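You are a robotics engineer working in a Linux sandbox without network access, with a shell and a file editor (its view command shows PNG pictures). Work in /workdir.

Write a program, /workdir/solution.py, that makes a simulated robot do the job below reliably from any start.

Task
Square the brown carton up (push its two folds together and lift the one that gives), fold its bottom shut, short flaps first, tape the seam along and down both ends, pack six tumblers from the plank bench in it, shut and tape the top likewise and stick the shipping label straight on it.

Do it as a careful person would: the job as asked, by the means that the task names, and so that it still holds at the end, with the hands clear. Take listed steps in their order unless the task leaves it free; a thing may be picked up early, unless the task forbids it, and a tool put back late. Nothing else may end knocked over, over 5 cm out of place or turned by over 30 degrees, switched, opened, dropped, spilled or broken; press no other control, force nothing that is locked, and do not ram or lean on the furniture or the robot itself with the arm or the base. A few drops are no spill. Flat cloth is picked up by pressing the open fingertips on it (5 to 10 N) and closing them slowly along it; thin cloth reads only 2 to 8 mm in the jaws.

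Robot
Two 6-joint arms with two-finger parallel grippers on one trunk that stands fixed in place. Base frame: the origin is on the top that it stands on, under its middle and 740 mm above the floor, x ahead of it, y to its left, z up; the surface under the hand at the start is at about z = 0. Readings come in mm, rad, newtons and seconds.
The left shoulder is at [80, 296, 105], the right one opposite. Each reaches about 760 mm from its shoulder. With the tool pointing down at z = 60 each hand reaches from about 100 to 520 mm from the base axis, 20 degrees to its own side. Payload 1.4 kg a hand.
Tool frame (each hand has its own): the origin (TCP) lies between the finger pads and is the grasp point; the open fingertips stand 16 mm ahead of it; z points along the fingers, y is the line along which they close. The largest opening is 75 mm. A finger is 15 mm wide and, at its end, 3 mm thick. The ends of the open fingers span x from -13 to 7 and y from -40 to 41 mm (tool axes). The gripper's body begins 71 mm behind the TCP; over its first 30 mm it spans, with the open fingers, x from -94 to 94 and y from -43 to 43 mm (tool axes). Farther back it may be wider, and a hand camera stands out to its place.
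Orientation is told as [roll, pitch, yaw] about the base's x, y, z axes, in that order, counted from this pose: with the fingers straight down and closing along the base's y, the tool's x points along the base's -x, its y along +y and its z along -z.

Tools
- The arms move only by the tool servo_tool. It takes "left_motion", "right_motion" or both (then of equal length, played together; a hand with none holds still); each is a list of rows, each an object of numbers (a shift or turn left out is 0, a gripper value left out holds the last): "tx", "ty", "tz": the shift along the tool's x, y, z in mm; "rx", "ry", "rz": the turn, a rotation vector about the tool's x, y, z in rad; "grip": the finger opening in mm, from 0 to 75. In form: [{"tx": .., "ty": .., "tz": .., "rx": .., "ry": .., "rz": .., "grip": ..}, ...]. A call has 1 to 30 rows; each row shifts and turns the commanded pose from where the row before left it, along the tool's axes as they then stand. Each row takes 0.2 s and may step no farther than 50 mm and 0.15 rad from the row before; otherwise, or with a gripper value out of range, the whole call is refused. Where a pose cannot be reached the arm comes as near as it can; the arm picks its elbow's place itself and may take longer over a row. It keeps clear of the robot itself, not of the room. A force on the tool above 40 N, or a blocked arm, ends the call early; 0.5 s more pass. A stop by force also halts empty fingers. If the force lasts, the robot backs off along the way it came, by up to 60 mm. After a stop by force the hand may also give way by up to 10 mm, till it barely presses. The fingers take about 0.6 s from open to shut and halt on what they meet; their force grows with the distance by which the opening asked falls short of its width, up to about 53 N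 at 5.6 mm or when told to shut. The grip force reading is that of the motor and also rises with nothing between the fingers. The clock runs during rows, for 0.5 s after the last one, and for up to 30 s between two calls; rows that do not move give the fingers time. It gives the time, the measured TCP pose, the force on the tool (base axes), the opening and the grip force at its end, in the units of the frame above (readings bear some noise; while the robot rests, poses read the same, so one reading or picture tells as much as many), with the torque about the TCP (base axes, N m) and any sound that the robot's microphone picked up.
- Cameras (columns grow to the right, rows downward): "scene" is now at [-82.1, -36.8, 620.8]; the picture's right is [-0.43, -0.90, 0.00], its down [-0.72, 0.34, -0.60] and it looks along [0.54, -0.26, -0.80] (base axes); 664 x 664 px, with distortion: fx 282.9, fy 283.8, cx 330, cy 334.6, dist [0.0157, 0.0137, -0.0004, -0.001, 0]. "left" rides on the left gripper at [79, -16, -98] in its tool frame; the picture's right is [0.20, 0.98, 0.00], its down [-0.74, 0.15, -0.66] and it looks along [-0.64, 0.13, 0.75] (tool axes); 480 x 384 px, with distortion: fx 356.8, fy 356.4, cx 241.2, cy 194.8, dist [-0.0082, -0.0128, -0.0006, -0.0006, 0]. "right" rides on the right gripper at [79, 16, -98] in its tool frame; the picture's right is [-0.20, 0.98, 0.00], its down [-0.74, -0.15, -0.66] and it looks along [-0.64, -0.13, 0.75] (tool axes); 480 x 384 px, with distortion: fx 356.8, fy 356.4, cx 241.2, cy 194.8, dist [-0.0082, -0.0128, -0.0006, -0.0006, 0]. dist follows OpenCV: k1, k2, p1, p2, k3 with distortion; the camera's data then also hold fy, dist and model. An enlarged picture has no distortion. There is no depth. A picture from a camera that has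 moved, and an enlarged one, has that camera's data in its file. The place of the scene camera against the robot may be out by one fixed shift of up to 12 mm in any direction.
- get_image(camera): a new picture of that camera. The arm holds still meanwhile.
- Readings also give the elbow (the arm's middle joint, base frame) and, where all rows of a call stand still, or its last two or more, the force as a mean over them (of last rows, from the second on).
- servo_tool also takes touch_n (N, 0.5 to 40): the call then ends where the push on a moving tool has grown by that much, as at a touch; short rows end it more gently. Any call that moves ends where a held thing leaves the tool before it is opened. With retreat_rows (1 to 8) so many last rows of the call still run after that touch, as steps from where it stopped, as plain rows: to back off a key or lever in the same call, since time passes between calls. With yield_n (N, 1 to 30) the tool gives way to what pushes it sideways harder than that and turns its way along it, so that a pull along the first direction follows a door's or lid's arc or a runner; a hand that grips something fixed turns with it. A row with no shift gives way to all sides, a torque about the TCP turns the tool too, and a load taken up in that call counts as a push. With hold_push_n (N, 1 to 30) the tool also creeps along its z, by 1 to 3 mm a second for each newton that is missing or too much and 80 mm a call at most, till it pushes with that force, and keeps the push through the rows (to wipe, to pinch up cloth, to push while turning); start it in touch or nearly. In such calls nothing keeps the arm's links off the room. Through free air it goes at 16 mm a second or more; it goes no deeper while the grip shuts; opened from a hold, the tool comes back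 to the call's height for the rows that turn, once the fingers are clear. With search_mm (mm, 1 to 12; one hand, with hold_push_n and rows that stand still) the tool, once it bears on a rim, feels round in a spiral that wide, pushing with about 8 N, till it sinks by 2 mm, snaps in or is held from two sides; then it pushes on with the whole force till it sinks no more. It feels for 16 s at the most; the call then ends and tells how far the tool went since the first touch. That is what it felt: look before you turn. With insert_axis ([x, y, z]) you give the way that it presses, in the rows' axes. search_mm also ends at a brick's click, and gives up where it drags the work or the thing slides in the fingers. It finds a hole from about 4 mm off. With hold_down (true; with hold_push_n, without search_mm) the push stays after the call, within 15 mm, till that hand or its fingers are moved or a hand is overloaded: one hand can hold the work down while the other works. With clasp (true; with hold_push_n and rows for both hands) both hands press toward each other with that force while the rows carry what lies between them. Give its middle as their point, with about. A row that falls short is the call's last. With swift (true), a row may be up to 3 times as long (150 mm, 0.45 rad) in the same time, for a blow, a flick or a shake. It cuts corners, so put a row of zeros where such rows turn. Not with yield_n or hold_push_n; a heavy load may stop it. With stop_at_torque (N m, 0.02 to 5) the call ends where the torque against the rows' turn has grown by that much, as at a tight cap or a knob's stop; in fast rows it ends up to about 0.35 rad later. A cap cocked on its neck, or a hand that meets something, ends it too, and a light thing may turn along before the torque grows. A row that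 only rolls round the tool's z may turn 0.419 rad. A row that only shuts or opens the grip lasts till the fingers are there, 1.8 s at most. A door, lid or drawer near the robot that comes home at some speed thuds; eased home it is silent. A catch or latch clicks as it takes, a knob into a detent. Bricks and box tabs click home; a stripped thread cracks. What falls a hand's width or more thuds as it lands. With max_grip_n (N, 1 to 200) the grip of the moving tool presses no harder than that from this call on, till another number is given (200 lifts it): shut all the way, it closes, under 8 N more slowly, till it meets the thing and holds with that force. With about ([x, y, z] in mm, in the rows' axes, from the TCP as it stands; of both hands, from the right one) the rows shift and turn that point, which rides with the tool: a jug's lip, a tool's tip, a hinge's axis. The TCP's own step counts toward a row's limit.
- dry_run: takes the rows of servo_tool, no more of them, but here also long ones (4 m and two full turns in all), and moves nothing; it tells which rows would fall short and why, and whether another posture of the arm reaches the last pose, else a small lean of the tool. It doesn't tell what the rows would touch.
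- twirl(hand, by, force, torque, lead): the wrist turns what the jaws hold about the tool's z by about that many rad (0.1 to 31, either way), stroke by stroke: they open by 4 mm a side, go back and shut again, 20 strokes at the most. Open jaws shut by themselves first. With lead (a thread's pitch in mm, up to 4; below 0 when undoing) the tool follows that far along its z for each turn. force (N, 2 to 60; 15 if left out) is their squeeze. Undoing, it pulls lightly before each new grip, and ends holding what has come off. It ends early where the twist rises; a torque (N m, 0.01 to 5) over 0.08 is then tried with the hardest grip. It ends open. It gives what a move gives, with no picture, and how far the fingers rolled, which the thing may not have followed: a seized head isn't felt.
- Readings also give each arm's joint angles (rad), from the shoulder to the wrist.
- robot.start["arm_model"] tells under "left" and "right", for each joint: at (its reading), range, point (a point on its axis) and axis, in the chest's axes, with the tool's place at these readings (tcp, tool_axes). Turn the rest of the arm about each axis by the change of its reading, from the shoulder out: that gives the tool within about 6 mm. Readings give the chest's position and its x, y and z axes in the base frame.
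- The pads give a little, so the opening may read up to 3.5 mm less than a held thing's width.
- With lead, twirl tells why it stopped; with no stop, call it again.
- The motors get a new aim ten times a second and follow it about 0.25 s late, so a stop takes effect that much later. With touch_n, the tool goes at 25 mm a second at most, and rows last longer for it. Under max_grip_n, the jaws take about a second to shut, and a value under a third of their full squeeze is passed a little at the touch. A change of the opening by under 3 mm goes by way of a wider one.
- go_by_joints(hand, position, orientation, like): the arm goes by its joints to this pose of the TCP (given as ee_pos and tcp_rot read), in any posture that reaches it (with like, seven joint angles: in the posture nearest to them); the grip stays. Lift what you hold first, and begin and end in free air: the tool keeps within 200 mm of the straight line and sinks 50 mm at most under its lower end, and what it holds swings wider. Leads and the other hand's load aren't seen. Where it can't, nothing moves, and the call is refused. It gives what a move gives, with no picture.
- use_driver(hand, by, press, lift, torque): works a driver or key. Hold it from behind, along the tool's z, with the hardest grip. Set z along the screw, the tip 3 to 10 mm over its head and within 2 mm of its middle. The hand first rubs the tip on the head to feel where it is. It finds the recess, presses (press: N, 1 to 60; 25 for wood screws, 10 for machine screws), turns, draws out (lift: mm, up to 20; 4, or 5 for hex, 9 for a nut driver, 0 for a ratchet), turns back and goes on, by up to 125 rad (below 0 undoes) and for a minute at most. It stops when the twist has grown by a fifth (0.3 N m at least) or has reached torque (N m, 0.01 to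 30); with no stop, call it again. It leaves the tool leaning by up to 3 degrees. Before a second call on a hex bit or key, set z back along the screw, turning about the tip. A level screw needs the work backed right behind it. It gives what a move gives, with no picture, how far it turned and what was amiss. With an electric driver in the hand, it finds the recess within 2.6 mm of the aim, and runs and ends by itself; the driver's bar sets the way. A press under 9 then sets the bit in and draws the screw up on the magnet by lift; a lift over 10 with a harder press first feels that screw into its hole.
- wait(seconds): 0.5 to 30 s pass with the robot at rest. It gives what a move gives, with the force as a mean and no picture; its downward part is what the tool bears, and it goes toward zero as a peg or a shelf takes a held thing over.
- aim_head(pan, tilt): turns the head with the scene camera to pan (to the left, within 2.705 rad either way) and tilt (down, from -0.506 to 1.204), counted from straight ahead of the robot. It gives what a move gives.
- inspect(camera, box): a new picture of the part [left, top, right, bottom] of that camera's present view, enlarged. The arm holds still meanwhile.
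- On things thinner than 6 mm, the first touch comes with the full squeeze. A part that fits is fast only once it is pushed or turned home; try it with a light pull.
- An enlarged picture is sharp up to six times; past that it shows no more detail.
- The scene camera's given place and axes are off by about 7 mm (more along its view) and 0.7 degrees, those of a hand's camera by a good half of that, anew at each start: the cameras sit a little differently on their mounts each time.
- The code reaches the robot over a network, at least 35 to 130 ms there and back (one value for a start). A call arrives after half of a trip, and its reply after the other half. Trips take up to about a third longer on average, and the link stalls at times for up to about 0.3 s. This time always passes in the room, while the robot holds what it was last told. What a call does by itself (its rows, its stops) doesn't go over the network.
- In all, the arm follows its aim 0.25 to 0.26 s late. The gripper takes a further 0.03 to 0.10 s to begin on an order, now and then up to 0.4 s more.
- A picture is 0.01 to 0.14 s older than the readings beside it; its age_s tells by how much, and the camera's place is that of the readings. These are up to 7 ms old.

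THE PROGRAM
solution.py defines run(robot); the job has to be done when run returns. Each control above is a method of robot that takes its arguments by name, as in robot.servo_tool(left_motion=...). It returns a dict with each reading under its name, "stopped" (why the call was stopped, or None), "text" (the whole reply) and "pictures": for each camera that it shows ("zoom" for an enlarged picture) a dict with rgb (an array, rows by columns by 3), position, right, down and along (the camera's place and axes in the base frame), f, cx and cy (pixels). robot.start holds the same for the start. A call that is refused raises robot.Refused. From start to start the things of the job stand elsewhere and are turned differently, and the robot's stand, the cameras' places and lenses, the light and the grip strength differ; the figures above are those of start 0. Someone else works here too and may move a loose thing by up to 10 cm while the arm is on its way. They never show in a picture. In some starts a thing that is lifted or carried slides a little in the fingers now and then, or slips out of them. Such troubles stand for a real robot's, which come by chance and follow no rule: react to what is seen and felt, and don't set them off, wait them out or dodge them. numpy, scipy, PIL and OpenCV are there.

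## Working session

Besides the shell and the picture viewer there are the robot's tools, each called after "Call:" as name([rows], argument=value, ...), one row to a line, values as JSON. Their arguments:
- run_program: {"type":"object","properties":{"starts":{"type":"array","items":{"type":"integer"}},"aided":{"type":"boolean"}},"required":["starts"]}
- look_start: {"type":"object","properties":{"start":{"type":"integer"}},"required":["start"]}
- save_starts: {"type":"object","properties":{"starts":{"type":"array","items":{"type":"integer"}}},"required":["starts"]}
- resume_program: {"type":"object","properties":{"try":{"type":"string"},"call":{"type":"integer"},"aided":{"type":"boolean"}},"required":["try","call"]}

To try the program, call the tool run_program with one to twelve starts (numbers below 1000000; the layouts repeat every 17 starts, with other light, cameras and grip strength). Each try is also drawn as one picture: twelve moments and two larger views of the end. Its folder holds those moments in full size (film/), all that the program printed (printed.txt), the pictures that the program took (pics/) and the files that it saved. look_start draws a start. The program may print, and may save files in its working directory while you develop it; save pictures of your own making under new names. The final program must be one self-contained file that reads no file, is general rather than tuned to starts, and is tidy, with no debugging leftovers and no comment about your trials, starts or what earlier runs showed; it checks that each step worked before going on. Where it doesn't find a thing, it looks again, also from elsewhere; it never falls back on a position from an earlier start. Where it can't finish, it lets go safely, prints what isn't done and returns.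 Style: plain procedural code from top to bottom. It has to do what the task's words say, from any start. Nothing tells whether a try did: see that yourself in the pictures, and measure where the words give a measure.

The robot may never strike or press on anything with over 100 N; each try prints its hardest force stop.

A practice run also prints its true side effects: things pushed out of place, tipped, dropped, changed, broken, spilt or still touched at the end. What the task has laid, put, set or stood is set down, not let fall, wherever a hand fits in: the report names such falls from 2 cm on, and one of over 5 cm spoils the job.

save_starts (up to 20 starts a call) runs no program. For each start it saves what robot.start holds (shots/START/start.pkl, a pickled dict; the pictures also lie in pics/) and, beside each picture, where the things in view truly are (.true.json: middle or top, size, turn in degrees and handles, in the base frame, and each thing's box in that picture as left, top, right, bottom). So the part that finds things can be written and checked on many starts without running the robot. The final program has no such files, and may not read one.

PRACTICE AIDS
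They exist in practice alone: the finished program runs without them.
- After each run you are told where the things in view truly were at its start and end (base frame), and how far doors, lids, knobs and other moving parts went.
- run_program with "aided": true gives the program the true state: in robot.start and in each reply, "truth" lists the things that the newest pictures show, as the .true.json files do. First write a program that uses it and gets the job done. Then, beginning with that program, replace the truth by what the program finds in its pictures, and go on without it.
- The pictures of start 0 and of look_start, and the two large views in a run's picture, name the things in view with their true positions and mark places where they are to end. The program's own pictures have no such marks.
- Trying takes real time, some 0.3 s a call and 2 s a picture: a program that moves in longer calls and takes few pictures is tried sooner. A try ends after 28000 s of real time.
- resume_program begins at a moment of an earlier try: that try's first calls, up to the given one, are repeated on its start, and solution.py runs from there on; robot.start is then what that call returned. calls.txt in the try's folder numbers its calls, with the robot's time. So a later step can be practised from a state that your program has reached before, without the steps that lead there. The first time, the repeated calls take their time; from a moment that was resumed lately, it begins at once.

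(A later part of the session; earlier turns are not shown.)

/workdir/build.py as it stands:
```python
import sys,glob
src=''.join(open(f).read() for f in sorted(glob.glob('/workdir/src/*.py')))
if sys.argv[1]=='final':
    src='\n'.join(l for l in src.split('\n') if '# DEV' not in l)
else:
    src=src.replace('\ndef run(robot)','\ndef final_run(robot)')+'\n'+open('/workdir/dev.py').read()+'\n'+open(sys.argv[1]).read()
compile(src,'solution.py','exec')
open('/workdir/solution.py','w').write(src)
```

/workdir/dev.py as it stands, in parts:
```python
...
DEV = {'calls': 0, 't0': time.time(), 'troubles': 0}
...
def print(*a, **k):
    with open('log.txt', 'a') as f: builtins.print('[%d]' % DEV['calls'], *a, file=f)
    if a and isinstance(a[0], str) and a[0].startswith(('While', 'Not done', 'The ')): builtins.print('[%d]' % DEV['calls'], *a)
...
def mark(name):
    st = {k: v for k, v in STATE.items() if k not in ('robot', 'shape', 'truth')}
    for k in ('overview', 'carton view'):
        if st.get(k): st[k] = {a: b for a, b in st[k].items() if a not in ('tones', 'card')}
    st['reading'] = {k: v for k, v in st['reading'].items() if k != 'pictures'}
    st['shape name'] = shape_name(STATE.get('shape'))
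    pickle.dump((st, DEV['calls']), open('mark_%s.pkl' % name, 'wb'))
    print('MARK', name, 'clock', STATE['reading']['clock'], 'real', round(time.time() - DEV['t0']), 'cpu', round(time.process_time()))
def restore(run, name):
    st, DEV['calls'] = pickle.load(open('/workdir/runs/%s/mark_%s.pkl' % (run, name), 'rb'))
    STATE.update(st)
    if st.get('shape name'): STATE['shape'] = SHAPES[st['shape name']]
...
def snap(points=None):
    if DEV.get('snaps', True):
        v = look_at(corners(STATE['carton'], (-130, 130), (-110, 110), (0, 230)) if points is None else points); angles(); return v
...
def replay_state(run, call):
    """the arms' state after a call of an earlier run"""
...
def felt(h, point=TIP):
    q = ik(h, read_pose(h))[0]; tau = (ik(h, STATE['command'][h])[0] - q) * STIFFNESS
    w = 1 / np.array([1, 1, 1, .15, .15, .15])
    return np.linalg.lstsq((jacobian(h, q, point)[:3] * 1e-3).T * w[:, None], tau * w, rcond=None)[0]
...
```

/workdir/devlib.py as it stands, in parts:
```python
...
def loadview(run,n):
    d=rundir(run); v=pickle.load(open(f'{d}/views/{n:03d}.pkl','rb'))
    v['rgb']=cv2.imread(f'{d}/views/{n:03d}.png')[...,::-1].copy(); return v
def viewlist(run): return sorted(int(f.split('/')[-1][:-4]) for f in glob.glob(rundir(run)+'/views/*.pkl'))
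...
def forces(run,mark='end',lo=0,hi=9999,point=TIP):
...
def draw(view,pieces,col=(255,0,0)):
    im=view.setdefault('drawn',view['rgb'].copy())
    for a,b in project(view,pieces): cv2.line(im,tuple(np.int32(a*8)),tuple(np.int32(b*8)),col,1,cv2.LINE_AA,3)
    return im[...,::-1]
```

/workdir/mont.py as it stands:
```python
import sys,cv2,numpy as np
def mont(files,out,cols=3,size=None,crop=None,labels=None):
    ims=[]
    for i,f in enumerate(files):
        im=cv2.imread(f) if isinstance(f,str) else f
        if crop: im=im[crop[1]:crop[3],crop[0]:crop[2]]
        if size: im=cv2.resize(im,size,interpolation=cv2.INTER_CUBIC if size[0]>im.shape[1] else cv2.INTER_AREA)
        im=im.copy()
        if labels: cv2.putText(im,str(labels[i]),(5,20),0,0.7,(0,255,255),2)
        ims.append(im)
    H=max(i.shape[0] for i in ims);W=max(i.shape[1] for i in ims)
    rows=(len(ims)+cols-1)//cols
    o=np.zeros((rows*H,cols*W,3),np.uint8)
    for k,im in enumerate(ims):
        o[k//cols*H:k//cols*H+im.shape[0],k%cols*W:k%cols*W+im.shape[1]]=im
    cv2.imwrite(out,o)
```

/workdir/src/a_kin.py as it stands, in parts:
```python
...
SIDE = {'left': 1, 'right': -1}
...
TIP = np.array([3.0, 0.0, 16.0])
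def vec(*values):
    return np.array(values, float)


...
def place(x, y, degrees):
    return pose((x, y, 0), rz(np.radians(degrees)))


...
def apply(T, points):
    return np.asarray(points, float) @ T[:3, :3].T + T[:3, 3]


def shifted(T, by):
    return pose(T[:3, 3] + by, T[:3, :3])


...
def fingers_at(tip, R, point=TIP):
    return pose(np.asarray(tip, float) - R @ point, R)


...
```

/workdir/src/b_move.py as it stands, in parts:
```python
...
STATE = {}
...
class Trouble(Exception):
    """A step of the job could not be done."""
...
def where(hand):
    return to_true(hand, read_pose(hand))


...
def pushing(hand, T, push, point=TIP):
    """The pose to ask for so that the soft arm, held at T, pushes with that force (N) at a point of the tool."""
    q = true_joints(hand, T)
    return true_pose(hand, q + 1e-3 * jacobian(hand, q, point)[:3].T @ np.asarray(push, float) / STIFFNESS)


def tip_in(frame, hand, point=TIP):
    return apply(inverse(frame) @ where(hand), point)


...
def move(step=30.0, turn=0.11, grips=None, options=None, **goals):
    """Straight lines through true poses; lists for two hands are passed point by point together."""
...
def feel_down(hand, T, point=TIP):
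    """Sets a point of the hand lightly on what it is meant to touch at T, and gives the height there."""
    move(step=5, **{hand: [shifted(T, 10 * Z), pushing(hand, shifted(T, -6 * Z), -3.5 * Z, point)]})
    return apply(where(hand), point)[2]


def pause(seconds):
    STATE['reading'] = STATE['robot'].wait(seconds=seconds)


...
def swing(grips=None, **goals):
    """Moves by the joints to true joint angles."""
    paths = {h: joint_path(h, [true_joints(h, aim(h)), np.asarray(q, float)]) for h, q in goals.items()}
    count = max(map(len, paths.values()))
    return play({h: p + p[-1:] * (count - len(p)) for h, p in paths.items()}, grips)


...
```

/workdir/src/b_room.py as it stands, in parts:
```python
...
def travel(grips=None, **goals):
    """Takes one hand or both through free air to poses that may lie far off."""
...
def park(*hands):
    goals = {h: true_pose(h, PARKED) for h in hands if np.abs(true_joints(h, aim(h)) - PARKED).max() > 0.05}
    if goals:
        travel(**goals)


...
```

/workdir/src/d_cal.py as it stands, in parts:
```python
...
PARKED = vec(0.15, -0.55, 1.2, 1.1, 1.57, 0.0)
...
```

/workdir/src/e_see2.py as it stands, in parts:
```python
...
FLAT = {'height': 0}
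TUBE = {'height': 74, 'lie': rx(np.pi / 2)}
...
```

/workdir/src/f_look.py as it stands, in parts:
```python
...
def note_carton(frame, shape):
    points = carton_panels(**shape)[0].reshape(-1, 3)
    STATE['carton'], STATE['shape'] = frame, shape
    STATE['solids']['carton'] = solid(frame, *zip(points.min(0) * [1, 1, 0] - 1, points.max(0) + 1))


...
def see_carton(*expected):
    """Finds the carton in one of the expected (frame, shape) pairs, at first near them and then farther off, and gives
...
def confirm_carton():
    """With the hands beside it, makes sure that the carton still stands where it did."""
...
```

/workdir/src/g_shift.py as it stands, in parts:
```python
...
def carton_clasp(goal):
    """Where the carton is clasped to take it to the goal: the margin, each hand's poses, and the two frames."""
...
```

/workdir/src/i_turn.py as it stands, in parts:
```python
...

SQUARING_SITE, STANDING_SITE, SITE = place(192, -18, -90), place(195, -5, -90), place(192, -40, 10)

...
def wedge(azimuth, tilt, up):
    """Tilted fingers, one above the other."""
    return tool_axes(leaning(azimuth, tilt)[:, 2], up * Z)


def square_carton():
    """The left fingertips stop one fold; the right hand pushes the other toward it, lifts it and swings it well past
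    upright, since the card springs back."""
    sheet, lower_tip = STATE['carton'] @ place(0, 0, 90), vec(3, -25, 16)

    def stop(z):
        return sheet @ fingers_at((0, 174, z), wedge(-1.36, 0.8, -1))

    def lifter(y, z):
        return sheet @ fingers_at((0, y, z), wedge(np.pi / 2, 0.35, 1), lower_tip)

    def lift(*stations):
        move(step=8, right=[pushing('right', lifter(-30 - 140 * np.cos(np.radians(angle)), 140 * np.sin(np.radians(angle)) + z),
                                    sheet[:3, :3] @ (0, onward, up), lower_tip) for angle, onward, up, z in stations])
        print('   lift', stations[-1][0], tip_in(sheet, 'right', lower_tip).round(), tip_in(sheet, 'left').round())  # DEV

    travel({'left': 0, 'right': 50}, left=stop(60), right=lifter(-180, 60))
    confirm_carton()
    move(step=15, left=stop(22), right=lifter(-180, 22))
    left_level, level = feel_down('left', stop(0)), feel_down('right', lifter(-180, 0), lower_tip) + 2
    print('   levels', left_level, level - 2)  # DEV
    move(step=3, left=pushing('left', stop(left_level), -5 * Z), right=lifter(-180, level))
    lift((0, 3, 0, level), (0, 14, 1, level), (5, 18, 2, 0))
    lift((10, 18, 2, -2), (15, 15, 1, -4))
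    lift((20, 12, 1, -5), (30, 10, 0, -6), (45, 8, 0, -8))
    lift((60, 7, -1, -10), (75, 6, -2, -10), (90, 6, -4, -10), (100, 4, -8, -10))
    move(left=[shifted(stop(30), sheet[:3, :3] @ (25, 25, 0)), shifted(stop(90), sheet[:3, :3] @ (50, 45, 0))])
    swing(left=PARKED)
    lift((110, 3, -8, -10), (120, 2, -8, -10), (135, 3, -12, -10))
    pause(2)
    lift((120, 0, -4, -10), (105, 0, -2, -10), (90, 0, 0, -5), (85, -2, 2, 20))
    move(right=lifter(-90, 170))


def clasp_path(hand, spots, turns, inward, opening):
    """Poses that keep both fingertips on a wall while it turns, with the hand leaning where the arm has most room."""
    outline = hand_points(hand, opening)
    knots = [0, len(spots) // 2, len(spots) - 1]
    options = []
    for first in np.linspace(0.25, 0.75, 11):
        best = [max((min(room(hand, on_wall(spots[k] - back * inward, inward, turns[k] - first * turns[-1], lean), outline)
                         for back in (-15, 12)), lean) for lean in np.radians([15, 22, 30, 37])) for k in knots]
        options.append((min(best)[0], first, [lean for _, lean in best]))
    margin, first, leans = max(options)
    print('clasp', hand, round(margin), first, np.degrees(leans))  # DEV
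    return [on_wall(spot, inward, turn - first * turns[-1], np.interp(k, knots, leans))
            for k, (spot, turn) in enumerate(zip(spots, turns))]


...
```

```bash
cd /workdir; cat src/g_shift.py src/f_look.py; ./o 063_start9 225 300 | cut -c1-220
```

```text
# ---------------------------------------------------------------- shifting things over the bench

BENCH_FRICTION = 0.38
WORK_ZONE = [solid(np.eye(4), (30, far), across, (0, 250)) for far, across in ((358, (-55, 30)), (335, (-130, 130)), (315, (-300, 320)))]
FEEDER_GRIPS = {'left': 0, 'right': 66}  # the aims of two hands that press hard overlap, so they must interlock
FEEDER_OUTLINE = np.vstack([pieces_of(loop(rectangle(-26, 92, -60, 60, -40)))[:, 0], rectangle(-50, 0, -38, 38, 0)])


def frames_along(stations, spacing):
    frames = [stations[0]]
    for A, B in zip(stations, stations[1:]):
        count = max(1, int(np.ceil(max(np.divide(apart(A, B), (spacing, spacing / 200))))))
        frames += [between(A, B, (k + 1) / count) for k in range(count)]
    return frames


def sweep_room(frames, outline, boxes):
    """How far a thing stays from these boxes on its way. What it stands close to at first only must not get closer."""
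    margin = np.inf
    for box in boxes:
        distances = [solid_distance(apply(T, outline), box).min() for T in frames]
        margin = min(margin, min(distances) + max(0, 22 - distances[0]))
    return margin


def drag_poses(frames, spots, opening, ignore):
    """The roomiest way for both right fingertips to stay on one of these spots of a thing while it passes the frames."""
    def ways():
        for spot, turn in itertools.product(spots, np.radians([0, 30, -30, 60, -60, 90, -90])):
            outward = [np.arctan2(*(apply(T, spot)[:2] - (60, -300))[::-1]) - yaw_of(T) for T in (frames[0], frames[-1])]
            azimuth = outward[0] + wrap(outward[1] - outward[0]) / 2 + turn
            tilted = ((T @ fingers_at(spot, leaning(azimuth, tilt), (6, 0, 16)) for tilt in np.arange(0, 1.11, 0.05)) for T in frames)
            way = [next((T for T in poses if reach_margin('right', T) > 0.07), None) for poses in map(list, tilted)]
            if all(T is not None for T in way):
                yield [raised('right', way[0], 50), *way, raised('right', way[-1], 50)]

    return roomiest('right', ways(), opening, ignore, ample=18)


def drag(way, opening, push, weight, confirm):
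    """Presses both fingertips on a thing and takes it along. The height of its top is felt anew for each stretch."""
    point = vec(6, 0, 16)
    travel({'right': opening}, right=way[0])
    confirm()
    move(step=10, right=[shifted(way[1], 12 * Z), pushing('right', way[1], -0.6 * push * Z, point)])
    for first in range(1, len(way) - 2, 3):
        stretch = way[first:min(first + 4, len(way) - 1)]
        level = np.clip(apply(where('right'), point)[2] - apply(stretch[0], point)[2], -10, 10) * Z
        pull = BENCH_FRICTION * (push + weight) * unit(apply(stretch[-1], point) - apply(stretch[0], point) + 1e-6)
        move(step=12, right=[pushing('right', shifted(T, level), pull - push * Z, point) for T in stretch])
        print('   drag', level[2].round(), (apply(where('right'), point) - apply(stretch[-1], point)).round())  # DEV
    here = where('right')
    move(step=8, right=[pushing('right', here, -0.6 * push * Z, point), shifted(here, 15 * Z), raised('right', here, 50)])


def carry_poses(hand, start, goal, half, height, opening, ignore):
    """Poses for clasping the wall on the hand's side, half from the middle, from one place to another."""
    def at(frame, out, lean):
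        return frame @ on_wall(vec(0, SIDE[hand] * (half + out), height), -SIDE[hand] * Y, 0 * Z, lean)

    return roomiest(hand, ([raised(hand, at(start, 25, lean), 70), at(start, 14, lean), at(start, 0, lean),
                            at(goal, 0, lean), at(goal, 16, lean), raised(hand, at(goal, 25, lean), 70)]
                           for lean in (0.65, 0.5, 0.8, 0.35, 0.95, 1.1)), opening, ignore, ample=14)


def carry(poses, start, goal, grips, squeeze, pull, lift, confirm):
    """Clasps a thing between both hands and takes it from one place to another."""
    def clasped(hand, k, frame, up, force):
        return pushing(hand, shifted(poses[hand][k], up * Z), force - squeeze * SIDE[hand] * frame[:3, 1])

    force = pull * unit(goal[:3, 3] - start[:3, 3] + 1e-6)
    travel(grips, **{h: poses[h][0] for h in SIDE})
    confirm()
    move(step=20, **{h: poses[h][1] for h in SIDE})
    move(step=8, **{h: [poses[h][2], clasped(h, 2, start, 0, 0), clasped(h, 2, start, lift, force),
                        clasped(h, 3, goal, lift, force), clasped(h, 3, goal, 0, 0), poses[h][3], poses[h][4]] for h in SIDE})
    move(step=20, **{h: poses[h][5] for h in SIDE})


def carton_clasp(goal):
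    """Where the carton is clasped to take it to the goal: the margin, each hand's poses, and the two frames."""
    start, shape = STATE['carton'], STATE['shape']
    crosswise = abs(start[1, 0]) > 0.8
    turn = place(0, 0, -90 * np.sign(start[1, 0]) if crosswise else 0)
    plans = {h: carry_poses(h, start @ turn, goal @ turn, 104 if crosswise else 74, max(55, shape['height']), 45, ['carton'])
             for h in SIDE}
    return min(plan[0] for plan in plans.values()), {h: plans[h][1] for h in SIDE}, start @ turn, goal @ turn


def bring_carton(goal, within=8.0):
    """Carries the carton to the goal unless it stands close enough to it."""
    for last in (False, False, True):
        distance, angle = apart(STATE['carton'], goal)
        if max(distance, 130 * angle) < within * (1 + last):
            return
        margin, poses, start, end = carton_clasp(goal)
        print('carry', round(distance), round(np.degrees(angle)), 'margin', round(margin))  # DEV
        if margin < -10 or last:
            raise Trouble('the carton cannot be brought to its place')
        loaded = len(STATE['packed']) / 6
        carry(poses, start, end, dict.fromkeys(SIDE, 45), 5 + 3 * loaded, loaded, 8, confirm_carton)
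        see_carton((goal, STATE['shape']))


def feeder_clasp(goal, ignore=()):
    start, end = (T @ pose((41, 0, -LABEL_HEIGHT)) for T in (STATE['label'], goal))
    plans = {h: carry_poses(h, start, end, 60, 35, FEEDER_GRIPS[h], ['feeder', 'label', *ignore]) for h in SIDE}
    return min(plan[0] for plan in plans.values()), {h: plans[h][1] for h in SIDE}, start, end


def feeder_berth():
    """The nearest place for the feeder outside the work zone."""
    label, best = STATE['label'], (-np.inf, None)
    boxes = [STATE['solids'][name] for name in ('wall', 'leaflet', 'gun')]
    for shift in sorted([0 * Z, *level_grid(-10, 200, -200, 200, 10).reshape(-1, 3)], key=np.linalg.norm):
        goal = shifted(label, shift)
        if min(solid_distance(apply(goal, FEEDER_OUTLINE), zone).min() for zone in WORK_ZONE) > (8 if shift.any() else -3):
            if not shift.any():
                return label
            margin = sweep_room(frames_along([label, goal], 30), FEEDER_OUTLINE, boxes)
            margin = min(margin, feeder_clasp(goal, STATE['tumblers'])[0] if margin > best[0] else margin)
            best = max(best, (margin, goal), key=lambda option: option[0])
            if margin > 12:
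                break
    print('berth', best[0], best[1][:2, 3] - label[:2, 3])  # DEV
    if best[0] < 0:
        raise Trouble('there is no place to slide the label feeder to')
    return best[1]


def slide_feeder(goal, confirm):
    margin, poses, start, end = feeder_clasp(goal)
    print('slide feeder', margin)  # DEV
    if margin < -5:
        raise Trouble('the hands have no room beside the label feeder')
    carry(poses, start, end, FEEDER_GRIPS, 15, 7, 0, confirm)
    note_label(goal)
    park('left', 'right')


# ---------------------------------------------------------------- keeping track of the things

def note_carton(frame, shape):
    points = carton_panels(**shape)[0].reshape(-1, 3)
    STATE['carton'], STATE['shape'] = frame, shape
    STATE['solids']['carton'] = solid(frame, *zip(points.min(0) * [1, 1, 0] - 1, points.max(0) + 1))


def note_label(label):
    STATE['label'] = label
    STATE['solids']['feeder'] = solid(label, (-26, 92), (-60, 60), (-75, 0))
    if 'labelled' not in STATE:
        STATE['solids']['label'] = solid(label, (-50, -26), (-38, 38), (-4, 2))


def note_gun(gun):
    STATE['gun'] = gun
    STATE['solids']['gun'] = solid(gun, (40, 243), (-46, 81), (-29, 29))
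    STATE['solids']['handle'] = solid(gun, (-64, 40), (-11, 11), (-29, 16))


def note_tumbler(name, spot):
    STATE['tumblers'][name] = vec(*spot[:2], 0)
    STATE['solids'][name] = solid(pose((*spot[:2], 0)), (-23, 23), (-23, 23), (0, GLASS_HEIGHT))


def forget_tumbler(name):
    del STATE['tumblers'][name], STATE['solids'][name]


def turn_head(by):
    if by != STATE.get('head turn', 0):
        STATE['robot'].aim_head(pan=HEAD[0] + by, tilt=HEAD[1])
        STATE['head turn'] = by
    STATE['overview'] = look('scene')
    return STATE['overview']


def search(what, find):
    """Tries find on an overview of the bench; if need be again with the right arm swung aside and the head turned."""
    park('left', 'right')
    for posture, head in ((PARKED, 0), (AWAY, 0), (AWAY, -0.3), (PARKED, 0.4)):
        if np.abs(true_joints('right', aim('right')) - posture).max() > 0.05:
            travel(right=true_pose('right', posture))
        found = find(turn_head(head))
        if found is not None:
            break
    if head:
        turn_head(0)
    park('right')
    if found is None:
        raise Trouble('%s not found' % what)
    return found


def fixtures_in(view):
    (wall_score, wall), (leaflet_score, leaflet) = find_wall(view), find_leaflet(view)
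    return (wall, leaflet) if wall_score > 0.3 and leaflet_score > 0.2 else None


def label_near(guess):
    view = look_at(corners(guess, (-90, 90), (-80, 80), (0,)))
    label, size = fit_label(view, guess)
    return label if np.abs(size - (100, 76)).max() < 5 else None


def label_in(view):
    return next((label for label in (label_near(guess) for _, guess in label_guesses(view)) if label is not None), None)


def gun_in(view):
    for _, guess in gun_guesses(view):
        gun, share = fit_gun(look_at(corners(guess, (-90, 200), (-50, 100), (-29, 29))), guess)
        print('gun', gun[:2, 3], np.degrees(yaw_of(gun)), share)  # DEV
        if share > 0.33:
            return gun
    return None


def flat_carton_in(view):
    for _, guess in flat_carton_guesses(view):
        close = look_at(corners(guess, (-190, 190), (-135, 135), (0,)))
        frame, support = max((fit_carton(close, FLAT, guess @ place(0, 0, turn)) for turn in (0, 180)), key=lambda fit: fit[1])
        if support > 0.7:
            return frame
    return None


def tumblers_on_bench(view):
    """The tumblers that are not packed yet, looked for tile by tile."""
    grid, free = free_wood(view)
    tiles = [(x, x + 240, y, y + 270) for x in (-60, 180, 420) for y in (-540, -270, 0, 270)]
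    usual = np.mean([vec(280, -50, 0)] + 9 * list(STATE['tumblers'].values()), 0)
    found = []
    for x0, x1, y0, y1 in sorted(tiles, key=lambda t: np.hypot(t[0] + 120 - usual[0], t[2] + 135 - usual[1])):
        if not free[(grid[..., 0] > x0) & (grid[..., 0] < x1) & (grid[..., 1] > y0) & (grid[..., 1] < y1)].any():
            continue
        close = look_at(corners(np.eye(4), (x0 - 25, x1 + 25), (y0 - 25, y1 + 25), (GLASS_HEIGHT,)))
        for spot in tumblers_in(close, (x0 - 4, x1 + 4, y0 - 4, y1 + 4)):
            if (x0 - 4 < spot[0] < x1 + 4 and y0 - 4 < spot[1] < y1 + 4 and all(np.hypot(*(spot - s)) > 30 for s in found)
                    and solid_distance(vec(*spot, 5), STATE['solids']['carton']) > 0):
                found.append(spot)
        if len(found) >= 6 - len(STATE['packed']):
            return found
    return None


def see_tumblers():
    spots = search('tumblers', tumblers_on_bench)
    for name in list(STATE['tumblers']):
        forget_tumbler(name)
    for k, spot in enumerate(spots):
        note_tumbler('tumbler %d' % k, spot)
    print('tumblers', np.round(spots).tolist())  # DEV


def see_gun():
    note_gun(search('tape gun', gun_in))


def see_label():
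    note_label(search('label', label_in))


def carton_view(frame, shape, margin):
    points = carton_panels(**shape)[0].reshape(-1, 3)
    return look_at(corners(frame, *zip(points.min(0) - [margin, margin, 0], points.max(0) + [margin, margin, 0])))


def see_carton(*expected):
    """Finds the carton in one of the expected (frame, shape) pairs, at first near them and then farther off, and gives
    its shape. Without any, it is expected as last noted."""
    expected = expected or [(STATE['carton'], STATE['shape'])]
    for margin, shifts in ((50, (0,)), (140, (-100, -50, 0, 50, 100))):
        view = carton_view(*expected[0], margin)
        fits = [(*fit_carton(view, shape, shifted(frame, (dx, dy, 0)), 32, 0.24), shape)
                for frame, shape in expected for dx in shifts for dy in shifts]
        frame, support, shape = max(fits, key=lambda fit: fit[1])
        DEV_CARTON(frame, [round(f[1], 2) for f in fits[:4]])  # DEV
        if support > 0.6:
            note_carton(frame, shape)
            STATE['carton view'] = view
            return shape
        park(*(h for h in SIDE if h not in STATE['holding']))
    raise Trouble('the carton is not to be seen in the shape that it should have')


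def see_flaps(*flaps):
    """The angles of these upper flaps in the last picture of the carton."""
    upper = flap_angles(STATE['carton view'], {'upper': (0, 0, 0, 0)} | STATE['shape'], STATE['carton'], flaps)['upper']
    print('flaps', upper)  # DEV
    return [upper[k] for k in flaps]


def confirm_carton():
    """With the hands beside it, makes sure that the carton still stands where it did."""
    frame, shape = STATE['carton'], STATE['shape']
    seen, support = fit_carton(carton_view(frame, shape, 20), shape, frame, 14, 0)
    print('confirm', round(support, 2), round(apart(seen, frame)[0]))  # DEV
    if support < 0.45 or apart(seen, frame)[0] > 9:
        raise Trouble('the carton has been moved')


def survey():
    wall, leaflet = search('wall and leaflet', fixtures_in)
    STATE['solids']['wall'] = solid(wall, (0, 200), (-2000, 2000), (-100, 1500))
    STATE['solids']['leaflet'] = solid(leaflet @ pose(R=ry(np.pi / 6)), (0, 170), (-210, 210), (0, 306))
    STATE['wood'] = free_wood(STATE['overview'])
    see_label()
    note_carton(search('carton', flat_carton_in), FLAT)
    see_tumblers()
    see_gun()
    STATE['homes'] = {'label': STATE['label'], 'gun': STATE['gun']}
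/workdir/runs/063_start9
[225] STOP []
[226] STOP []
[226] levels 1.2306413970992942 -1.9536628224411174
[228] lift 5 [14 -151 22] [6 180 1]
[229] lift 15 [12 -147 40] [6 180 1]
[230] lift 45 [8 -116 98] [6 180 1]
[231] lift 100 [6 17 138] [7 181 1]
[234] lift 135 [4 62 102] [66 283 471]
[236] lift 85 [-4 -50 159] [66 283 471]
[240] carton [190 24] -94.4 [0.92 0.31]
[240] I=([149,28,74.0],-94) Kb=0 Kt=0 Lt=0 Rt=0
[240] MARK square_up clock 374.6 real 618 cpu 90
[240] carry 30 4 margin 14
[243] confirm 0.95 1
[247] carton [191 -20] -89.6 [0.93]
[247] I=([149,-19,74.0],-90) Kb=0 Kt=0 Lb=1 Lt=0 Rb=0
[247] carry 15 0 margin 14
[247] tight way right 17 [4, 19]
[249] confirm 0.95 0
[253] carton [189 -22] -90.2 [0.93]
[253] I=([148,-21,74.0],-90) Kb=0 Kt=0 Lb=1 Lt=0 Rb=0
[253] clasp left 18 0.45 [37 37 22]
[253] clasp right 5 0.3 [30 37 30]
[253] tight way right 8 [2, 13]
[255] confirm 0.94 0
[257] While standing it bottom up: the right hand cannot reach along its way
[257] ['stand_bottom_up', 'tip_over', 'roll_over', 'move']
[257] MARK trouble2 clock 403.9 real 667 cpu 93
[259] Kb=0 Kt=0 Lb=1 Lt=0 Rb=0 Rt=0
[259] MARK end clock 403.9 real 670 cpu 93
```

```bash
cd /workdir; python3 -c "
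from devlib import *
forces('063_start9',lo=240,hi=258)
print(STATE['offset'],STATE['shift'],STATE['sag'])
"; grep -n "^24[4-6]\|^25[0-2]" runs/063_start9/calls.txt | cut -c1-200
```

```text
241 l tip [201. 153. 147.] F [-0.2 -2.9 -2.7] | r tip [ 182. -102.  148.] F [ 0.1  0.7 -2. ]
244 l tip [202. 144.  77.] F [ 0.3 -4.1 -4.4] | r tip [180. -94.  77.] F [ 0.6  1.5 -3. ]
245 l tip [195. 115.  74.] F [-0.4  0.4  0.8] | r tip [ 193. -127.   72.] F [0.2 0.4 0.5]
246 l tip [194. 123. 142.] F [-0.4  1.8  2.2] | r tip [ 194. -134.  143.] F [-0.1 -0.2  0.5]
248 l tip [191. 109. 144.] F [0.1 0.5 0.1] | r tip [ 192. -148.  147.] F [ 0.2  0.7 -1.9]
250 l tip [191.  98.  76.] F [ 0.2 -1.3 -1.7] | r tip [ 191. -138.   76.] F [ 0.5  0.7 -2. ]
251 l tip [195. 114.  73.] F [-0.4  2.1  2.4] | r tip [ 193. -126.   75.] F [ 0.1  0.9 -1. ]
252 l tip [194. 123. 142.] F [-0.3  1.7  2.2] | r tip [ 193. -136.  143.] F [-0.2  0.1  0.5]
254 l tip [191. 105. 142.] F [-0.7  3.1  2.5] | r tip [ 191. -151.  144.] F [-0.3  0.8 -0.6]
256 l tip [191.  94.  75.] F [ 0.6 -0.2 -0.5] | r tip [ 189. -138.   72.] F [-0.5 -0.3  0.5]
257 l tip [193.  84.  80.] F [  3.8 -12.6  -5.4] | r tip [ 194. -128.   80.] F [ 2.8 12.7 -4. ]
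{'left': array([ 0.02, -0.02,  0.01, -0.06,  0.05,  0.02]), 'right': array([-0.  , -0.01,  0.  ,  0.04, -0.02,  0.04])} {'left': array([-9.74, -2.2 , -0.4 ]), 'right': array([11.74, -1.84, -5.11])} [0. 0. 0. 0. 0. 0.]
244:244 382.3 s servo_tool
245:245 386.9 s servo_tool
246:246 388.3 s servo_tool
250:250 391.3 s servo_tool
251:251 395.3 s servo_tool
252:252 396.7 s servo_tool
```

```bash
cd /workdir
python3 - <<'E'
import re
s=open('src/i_turn.py').read()
a=s.index('def square_carton'); b=s.index('def clasp_path')
new='''def square_carton():
    """The left fingertips stop one fold. A right fingertip pushes the other toward it, lifts it and swings it well past
    upright, since the card springs back. The fold gives only if it is pushed at the crease between its two layers."""
    sheet, point = STATE['carton'] @ place(0, 0, 90), vec(2, -37.5, 16)
    onward = sheet[:3, 1]

    def stop(z, push=0, down=0):
        return pushing('left', sheet @ fingers_at((0, 180, z), wedge(-1.15, 0.65, -1)), -push * onward - down * Z)

    def lifter(spot, push=0, up=0):
        return pushing('right', sheet @ fingers_at((0, *spot), wedge(1.43, 0.42, 1), point), push * onward + up * Z, point)

    def tip():
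        return tip_in(sheet, 'right', point)[1:]

    def span():
        return np.linalg.norm(tip() - tip_in(sheet, 'left')[1:])

    def along_arc(*stations):
        return [lifter(fold + (140 - 140 * np.cos(np.radians(angle)), 140 * np.sin(np.radians(angle)) - 5), push, up)
                for angle, push, up in stations]

    travel({'left': 0, 'right': 75}, left=stop(60), right=lifter((-185, 60)))
    confirm_carton()
    move(step=15, left=stop(22), right=lifter((-185, 22)))
    left_level, level = feel_down('left', stop(0)), feel_down('right', lifter((-185, 0)), point)
    for height in (8.2, 9.6, 7.2, 8.4, 10.8):
        move(step=3, left=stop(left_level, 0, 5), right=lifter((-185, level + 3)))
        move(step=5, right=[lifter((-162, level + 3)), lifter((-156, level + 3), 2)])
        fold, flat_span, lead = vec(tip()[0], level + height), span(), np.zeros(2)
        if not 326 < flat_span < 345:
            raise Trouble('the fingertips have missed the folds')
        move(step=4, right=lifter(fold - (12, 2)))
        for short in (5, 4, 3):
            move(step=3, right=lifter(fold + lead - (short, 0)))
            lead += 0.8 * (fold - (short, 0) - tip())
        move(step=4, right=lifter(fold + lead, 3, 0.7))
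        print('   fold', height, round(flat_span), (tip() - fold).round(1))  # DEV
        if tip()[0] < fold[0] + 4:
            fold = tip()
            move(step=8, left=stop(left_level, 5, 5), right=along_arc((2, 5, 0.7), (3, 8, 0.7), (8, 10, 0.7), (8, 15, 0.7)))
            if span() > flat_span - 12:
                move(step=8, left=stop(left_level, 4, 5), right=along_arc((16, 14, 0.5), (26, 11, 0), (40, 8, 0)))
                print('   span', round(span() - flat_span), (tip() - fold).round())  # DEV
                if span() < flat_span - 12:
                    break
                move(step=8, left=stop(left_level, 0, 5), right=along_arc((26, 6, 0.5), (12, 5, 0.5), (3, 3, 0.5)))
        move(step=8, left=stop(left_level, 0, 5), right=[lifter((-165, tip()[1] + 1)), lifter((-185, level + 10))])
    else:
        raise Trouble('the fold does not give')
    move(step=8, left=stop(left_level, 1, 5), right=along_arc((50, 7, 0), (62, 6.5, -1), (75, 6, -2), (90, 6, -4), (100, 4, -8)))
    print('   at 100', (tip() - fold).round())  # DEV
    move(left=[shifted(stop(30), sheet[:3, :3] @ (25, 25, 0)), shifted(stop(90), sheet[:3, :3] @ (50, 45, 0))])
    swing(left=PARKED)
    move(step=8, right=along_arc((110, 2, -8), (120, 1, -8), (135, 2, -12)))
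    print('   at 135', (tip() - fold).round())  # DEV
    pause(2)
    move(step=8, right=along_arc((120, 0, -4), (105, 0, -2), (90, 0, 0)) + [lifter((-90, 170))])


'''
open('src/i_turn.py','w').write(s[:a]+new+s[b:])
s=open('src/i_turn.py').read().replace('place(192, -18, -90)','place(192, -22, -90)'); open('src/i_turn.py','w').write(s)
E
cat > e.py <<'E'
def experiment(robot):
    restore('063_start0','trouble2'); replay_state('063_start0',153)
    note_carton(SQUARING_SITE,FLAT); see_carton()
    flat=STATE['carton']; square_carton(); note_carton(flat @ place(-75, 0, 0), TUBE); park('right'); see_carton((STATE['carton'], TUBE), (flat, FLAT))
    mark('squared')
    margin, poses, start, goal = carton_clasp(STANDING_SITE)
    def clasped(hand, k, frame, up, force):
        return pushing(hand, shifted(poses[hand][k], up * Z), force - 5 * SIDE[hand] * frame[:3, 1])
    travel(dict.fromkeys(SIDE,45), **{h: poses[h][0] for h in SIDE})
    move(step=20, **{h: poses[h][1] for h in SIDE})
    for f in (lambda h:poses[h][2], lambda h:clasped(h, 2, start, 0, 0), lambda h:clasped(h, 2, start, 8, 0), lambda h:clasped(h, 3, goal, 8, 0), lambda h:clasped(h, 3, goal, 0, 0), lambda h:poses[h][3], lambda h:poses[h][4],lambda h:poses[h][5]):
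        move(step=8,**{h:f(h) for h in SIDE}); snap(); print(*[(apply(where(h),TIP).round(),felt(h).round()) for h in SIDE])
E
python3 build.py e.py
```

```text
(no output)
```

Call:
resume_program(try="063_start0", call=153, aided=true)

```text
start 0: the program ran to its end; ended at 343 s after 41 calls; force stops 0; side effects: none; picture: runs/071_start0/film.png
truly, at the start (base frame, mm): tumbler middle [315.0, -142.0, 29.0], turned -34.0 degrees; brown carton inside top [215.0, -459.0, 74.0], turned -48.0 degrees; tumbler middle [351.0, -256.0, 29.0], turned -64.0 degrees; tumbler middle [171.0, -127.0, 29.0], turned -77.0 degrees; tumbler middle [250.0, -197.0, 29.0], turned -54.0 degrees; tumbler middle [475.0, -276.0, 29.0], turned -133.0 degrees; tumbler middle [272.0, -50.0, 29.0], turned -69.0 degrees; shipping label middle [414.0, -134.0, 75.0], turned -40.0 degrees; brown carton front top flap middle [306.0, -379.0, 2.0], turned to 0.0 degrees (shut 90.0, open 0.0); brown carton left top flap middle [283.0, -359.0, 8.0], turned to 0.0 degrees (shut 90.0, open 0.0); label feeder middle [436.0, -109.0, 38.0], turned -40.0 degrees; brown carton back top flap middle [399.0, -483.0, 11.0], turned to 0.0 degrees (shut 90.0, open 0.0); brown carton left wall middle [225.0, -410.0, 8.0], turned to 2.0 degrees (shut 90.0, open 0.0); brown carton back wall middle [338.0, -537.0, 11.0], turned to 178.0 degrees (shut 90.0, open 0.0); brown carton left bottom flap middle [167.0, -462.0, 8.0], turned to 0.0 degrees (shut 90.0, open 0.0); brown carton front bottom flap middle [184.0, -487.0, 2.0], turned to 0.0 degrees (shut 90.0, open 0.0)
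truly, at the end (base frame, mm): tumbler middle [443.0, -363.0, 29.0], turned -81.0 degrees; tumbler middle [381.0, 60.0, 29.0], turned -88.0 degrees; tumbler middle [360.0, 162.0, 29.0], turned -97.0 degrees; tumbler middle [501.0, -440.0, 29.0], turned -21.0 degrees; tumbler middle [462.0, 120.0, 29.0], turned -27.0 degrees; tumbler middle [475.0, -276.0, 29.0], turned -133.0 degrees; shipping label middle [414.0, -134.0, 75.0], turned -40.0 degrees; brown carton left wall middle [193.0, 96.0, 73.0], turned to 79.2 degrees (shut 90.0, open 0.0); brown carton right wall middle [192.0, -108.0, 72.0], turned to 79.2 degrees (shut 90.0, open 0.0); brown carton left top flap middle [270.0, 96.0, 73.0], turned to 0.0 degrees (shut 90.0, open 0.0); brown carton right top flap middle [270.0, -108.0, 72.0], turned to 0.0 degrees (shut 90.0, open 0.0); brown carton left bottom flap middle [116.0, 96.0, 73.0], turned to 1.3 degrees (shut 90.0, open 0.0); brown carton right bottom flap middle [115.0, -107.0, 72.0], turned to -0.0 degrees (shut 90.0, open 0.0); brown carton back wall middle [192.0, -19.0, 143.0], turned to 100.8 degrees (shut 90.0, open 0.0); brown carton back top flap middle [274.0, -19.0, 143.0], turned to 0.0 degrees (shut 90.0, open 0.0); brown carton back bottom flap middle [111.0, -18.0, 144.0], turned to -1.2 degrees (shut 90.0, open 0.0)
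truly, parts that move: brown carton front top flap turns from 90 (shut) to 0 (open) degrees: 0 at the start, 0 to 1.3 on the way, 1.3 at the end; brown carton left top flap turns from 90 (shut) to 0 (open) degrees: 0 at the start, 0 to 0 on the way, 0 at the end; brown carton back top flap turns from 90 (shut) to 0 (open) degrees: 0 at the start, 0 to 0 on the way, 0 at the end; brown carton left wall turns from 90 (shut) to 0 (open) degrees: 2 at the start, 2 to 135 on the way, 79.2 at the end; brown carton back wall turns from 90 (shut) to 0 (open) degrees: 178 at the start, 45 to 178 on the way, 100.8 at the end; brown carton left bottom flap turns from 90 (shut) to 0 (open) degrees: 0 at the start, 0 to 12.3 on the way, 1.3 at the end; brown carton front bottom flap turns from 90 (shut) to 0 (open) degrees: 0 at the start, 0 to 0.1 on the way, 0.1 at the end; brown carton back bottom flap turns from 90 (shut) to 0 (open) degrees: 0 at the start, -8.3 to 0 on the way, -1.2 at the end
calls 194 clock 342 real 104
```

```bash
cd /workdir; cat runs/071_start0/log.txt | sed 's/array//g; s/  */ /g' | cut -c1-200
```

```text
[154] carton [194. -5.] -92.1 [0.96]
[154] C=([197,64,2.0],-92,0) I=([157,65,74.0],-92,None)
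[156] confirm 0.97 0
[166] fold 8.2 337 [-0.1 0.5]
[168] span -23 [44. 92.]
[169] at 100 [167. 134.]
[172] at 135 [222. 97.]
[176] carton [210. 56.] -91.9 [0.94 0.26]
[176] I=([170,58,74.0],-91,None) K=92 Kb=-1 Kt=0 L=88 Lb=1 Lt=0
[176] MARK squared clock 322.4 real 68 cpu 4
[180] I=([171,59,74.0],-91,None) K=92 Kb=-1 L=88 Lb=1 Lt=0 R=88 Rb=0 Rt=0
[180] (([214., 163., 75.]), ([ 0., -3., -3.])) (([206., -53., 72.]), ([ 1., 3., -2.]))
[182] I=([171,59,74.0],-91,None) K=93 Kb=-1 L=87 Lb=1 Lt=0 R=87 Rb=0 Rt=0
[182] (([214., 161., 75.]), ([ 0., -7., -2.])) (([206., -52., 73.]), ([ 1., 8., -2.]))
[184] I=([170,61,78.0],-91,None) K=95 Kb=-1 L=85 Lb=1 Lt=0 R=85 Rb=0 Rt=0
[184] (([213., 161., 79.]), ([-0., -4., 2.])) (([206., -52., 78.]), ([ 1., 6., -0.]))
[186] I=([153,3,80.0],-89,None) K=96 Kb=-1 L=84 Lb=1 Lt=0 R=84 Rb=0 Rt=0
[186] (([194., 103., 79.]), ([ 0., -7., -1.])) (([ 193., -112., 79.]), ([ 0., 6., -0.]))
[188] I=([153,7,78.0],-90,None) K=101 Kb=-1 L=79 Lb=1 Lt=0 R=79 Rb=0 Rt=0
[188] (([195., 99., 76.]), ([ 0., -7., -2.])) (([ 193., -113., 72.]), ([ 1., 8., -2.]))
[190] I=([153,7,78.0],-90,None) K=101 Kb=-1 L=79 Lb=1 Lt=0 R=79 Rb=0 Rt=0
[190] (([195., 100., 75.]), ([ 0., -2., -2.])) (([ 193., -114., 71.]), ([ 1., 3., -2.]))
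[192] I=([153,8,74.0],-90,None) K=101 Kt=0 L=79 Lb=1 Lt=0 R=79 Rb=0 Rt=0
[192] (([196., 113., 74.]), ([-1., 1., 1.])) (([ 195., -125., 73.]), ([ 0., -0., 0.]))
[194] I=([153,8,74.0],-90,None) K=101 Kt=0 L=79 Lb=1 Lt=0 R=79 Rb=0 Rt=0
[194] (([195., 125., 143.]), ([-0., 0., 0.])) (([ 196., -134., 143.]), ([-0., -1., 1.]))
[194] MARK end clock 342.4 real 104 cpu 5
```

```bash
cd /workdir; for r in 024 025 026 027 028 030 031 036 038 044; do f=$(ls -d runs/${r}_* | head -1); echo $r $(grep -o " [LR]=[0-9.]*" $f/printed.txt | awk '!(NR%2)' | tr -d ' LR=' | uniq | head -20 | tr '\n' ' '); done; cat src/j_flaps.py
```

```text
024 2.0
025
026 86.5
027 78.1 85.4 86.8 93.8 89.6
028 88.5 88.4 88.2 88.3 88.1
030 87.3 89.8
031 89.8
036 89.8
038 89.8
044 89.8


# ---------------------------------------------------------------- flaps

def fold_flap_pair(frame, half, hinge, leans, yaw, opening, furthest):
    """Both hands at once fold the two upper flaps that stand half from the middle along the frame's y, and hold them
    for a while. The fingers' lean from upright goes from the first value to the second as the flaps come level."""
    def at(hand, angle, push=0.0, off=0.0):
        inward, a = -SIDE[hand] * Y, np.radians(angle)
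        along, normal = np.cos(a) * Z + np.sin(a) * inward, np.cos(a) * inward - np.sin(a) * Z
        R = leaning((yaw - np.pi / 2) * SIDE[hand], np.radians(np.interp(angle, (0, 90), leans)))
        tip = hinge * Z - half * inward + 53 * along - (2 + off) * normal
        return pushing(hand, frame @ fingers_at(tip, R), push * frame[:3, :3] @ normal)

    def go(*stations):
        move(step=10, **{h: [at(h, *station) for station in stations] for h in SIDE})
        print('   fold', stations[-1], *(tip_in(frame, h).round() for h in SIDE))  # DEV

    travel({h: opening for h in SIDE}, **{h: raised(h, at(h, 0, 0, 25), 40) for h in SIDE})
    confirm_carton()
    go((0, 0, 20), (0, 0, 5), (15, 1.5), (30, 3), (45, 4))
    go(*((angle, 4) for angle in np.linspace(60, furthest, 6)), (furthest, 7))
    pause(4)
    go(*((angle,) for angle in np.linspace(furthest - 15, furthest - 75, 5)))
    move(**{h: raised(h, shifted(aim(h), 35 * SIDE[h] * frame[:3, 1]), 40) for h in SIDE})
    park('left', 'right')


def at_top_end(hand, carton, inward, z):
    """The fingertips at the hand's own end of the upright carton, measured from that short flap's hinge."""
    if hand == 'left':
        return carton @ fingers_at((102 - inward, 33, 91 + z), leaning(-np.pi / 2, 0.35))
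    return carton @ fingers_at((inward - 102, 12, 91 + z), leaning(1.05, 0.9) @ rz(-1.0))


def crease_top_short_flaps(hands):
    """Each of these hands in turn folds its flap down onto the tumblers, while the other backs the carton's far end."""
    carton = STATE['carton']
    travel({h: 0 for h in SIDE}, **{h: raised(h, at_top_end(h, carton, -22, 46), 50) for h in SIDE})
    confirm_carton()
    move(step=15, **{h: at_top_end(h, carton, -22, 46) for h in SIDE})
    for hand in hands:
        stop, inward = OTHER[hand], -SIDE[hand] * carton[:3, 0]
        move(step=15, **{stop: at_top_end(stop, carton, -20, -12)})
        steer(stop, at_top_end(stop, carton, -3, -12), -1.5 * inward)
        lead = 0 * Z
        for depth, z in ((12, 48), (24, 48), (42, 40)):
            lead = steer(hand, at_top_end(hand, carton, depth, z), 4 * inward, lead)
            carton = carton @ pose((tip_in(carton, stop)[0] - 106 * SIDE[stop], 0, 0))
        steer(hand, at_top_end(hand, carton, 48, 15), inward - 3 * Z)
        bear_down(hand, at_top_end(hand, carton, 42, -14), 6)
        move(step=15, **{stop: [at_top_end(stop, carton, -20, -12), at_top_end(stop, carton, -22, 46)]})
        pause(6)
        snap()  # DEV
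        move(step=15, **{hand: [at_top_end(hand, carton, 40, 46), at_top_end(hand, carton, -22, 46)]})
    return carton


def hold_top_short_flaps():
    """Leaves one open finger of the left hand on each short flap."""
    carton = STATE['carton']

    def holder(x, z):
        return at_top_end('left', carton, 102 - x, z)

    move(grips={'left': 75}, left=holder(20, 55), right=at_top_end('right', carton, 38, 46))
    steer('right', at_top_end('right', carton, 38, -8), -3 * Z, within=3, rounds=3)
    lead = steer('left', holder(15, 8), -2 * Z, within=3)
    snap()  # DEV
    lead = steer('left', holder(0, -3), -2 * Z, lead, within=2, rounds=4)
    move(step=15, right=[at_top_end('right', carton, 34, 15), at_top_end('right', carton, -22, 46)])
    lead = steer('left', holder(0, -4), -4 * Z, lead, within=2.5)
    move(left=shifted(pushing('left', holder(0, -4), -4 * Z - 2.5 * carton[:3, 1]), lead))
    snap()  # DEV


def long_flap_poses(hand, carton, other):
    """Poses for the closed fingers on a long flap: beside it, along its fold, and off it again."""
    spots = ((-25, 90), (-25, 60), (-10, 60), (18, 56), (38, 46), (43, 20), (42, 2), (35, 40), (10, 75))
    side = SIDE[hand]
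    turns = (rz(yaw * side) @ leaning(-side * np.pi / 2, lean) @ rz(-side * roll)
             for lean in (1.05, 0.85, 1.2) for yaw in (0.4, 0, 0.7) for roll in (1.5, 1.0, 0))
    margin, poses = roomiest(hand, ([carton @ fingers_at((0, side * (72 - inward), 95 + z), R) for inward, z in spots[:5]]
                                    for R in turns), ignore=['carton'], other=other)
    print('long flap', hand, margin)  # DEV
    return [fingers_at(apply(carton, (0, side * (72 - inward), 95 + z)), poses[0][:3, :3]) for inward, z in spots]


def fold_top_long_flaps():
    """The right long flap takes the short ones over from the left hand, which then folds the other."""
    carton, poses = STATE['carton'], {}
    for hand in ('right', 'left'):
        inward = -SIDE[hand] * carton[:3, 1]
        way = poses[hand] = long_flap_poses(hand, carton, arm_at(OTHER[hand]))
        travel({hand: 0}, **{hand: way[0]})
        move(step=15, **{hand: way[1:3]})
        lead = steer(hand, way[3], 4.5 * inward - 2 * Z)
        snap()  # DEV
        steer(hand, way[4], 3 * inward - 3 * Z, lead)
        snap()  # DEV
        if hand == 'right':
            move(step=15, left=[shifted(where('left'), 25 * Z), raised('left', shifted(where('left'), 12 * inward), 125)])
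            snap()  # DEV
        steer(hand, way[5], inward - 4 * Z)
        bear_down(hand, way[6], 10)
        snap()  # DEV
    pause(6)
    move(step=15, **{h: poses[h][7:] for h in SIDE})
    snap()  # DEV
```

```bash
cd /workdir; cat >> devlib.py <<'E'
def overlay(run,n):
    v=loadview(run,n)
    for h in SIDE:
        T=v['hands'][h]; g=v['gaps'][h]
        for s in (1,-1):
            P=apply(T,[(x,s*g/2,z) for x,z in ((7,-60),(7,16),(-4,16),(-62,-42))])
            draw(v,np.stack([P[:-1],P[1:]],1),(0,255,0))
    return v['drawn'][...,::-1]
E
python3 -c "
from devlib import *
print(viewlist('063_start9')[-9:])
cv2.imwrite('v/a.png',np.hstack([overlay('063_start9',n) for n in (249,259)]))
"
```

```text
[223, 240, 243, 247, 249, 253, 255, 258, 259]
```

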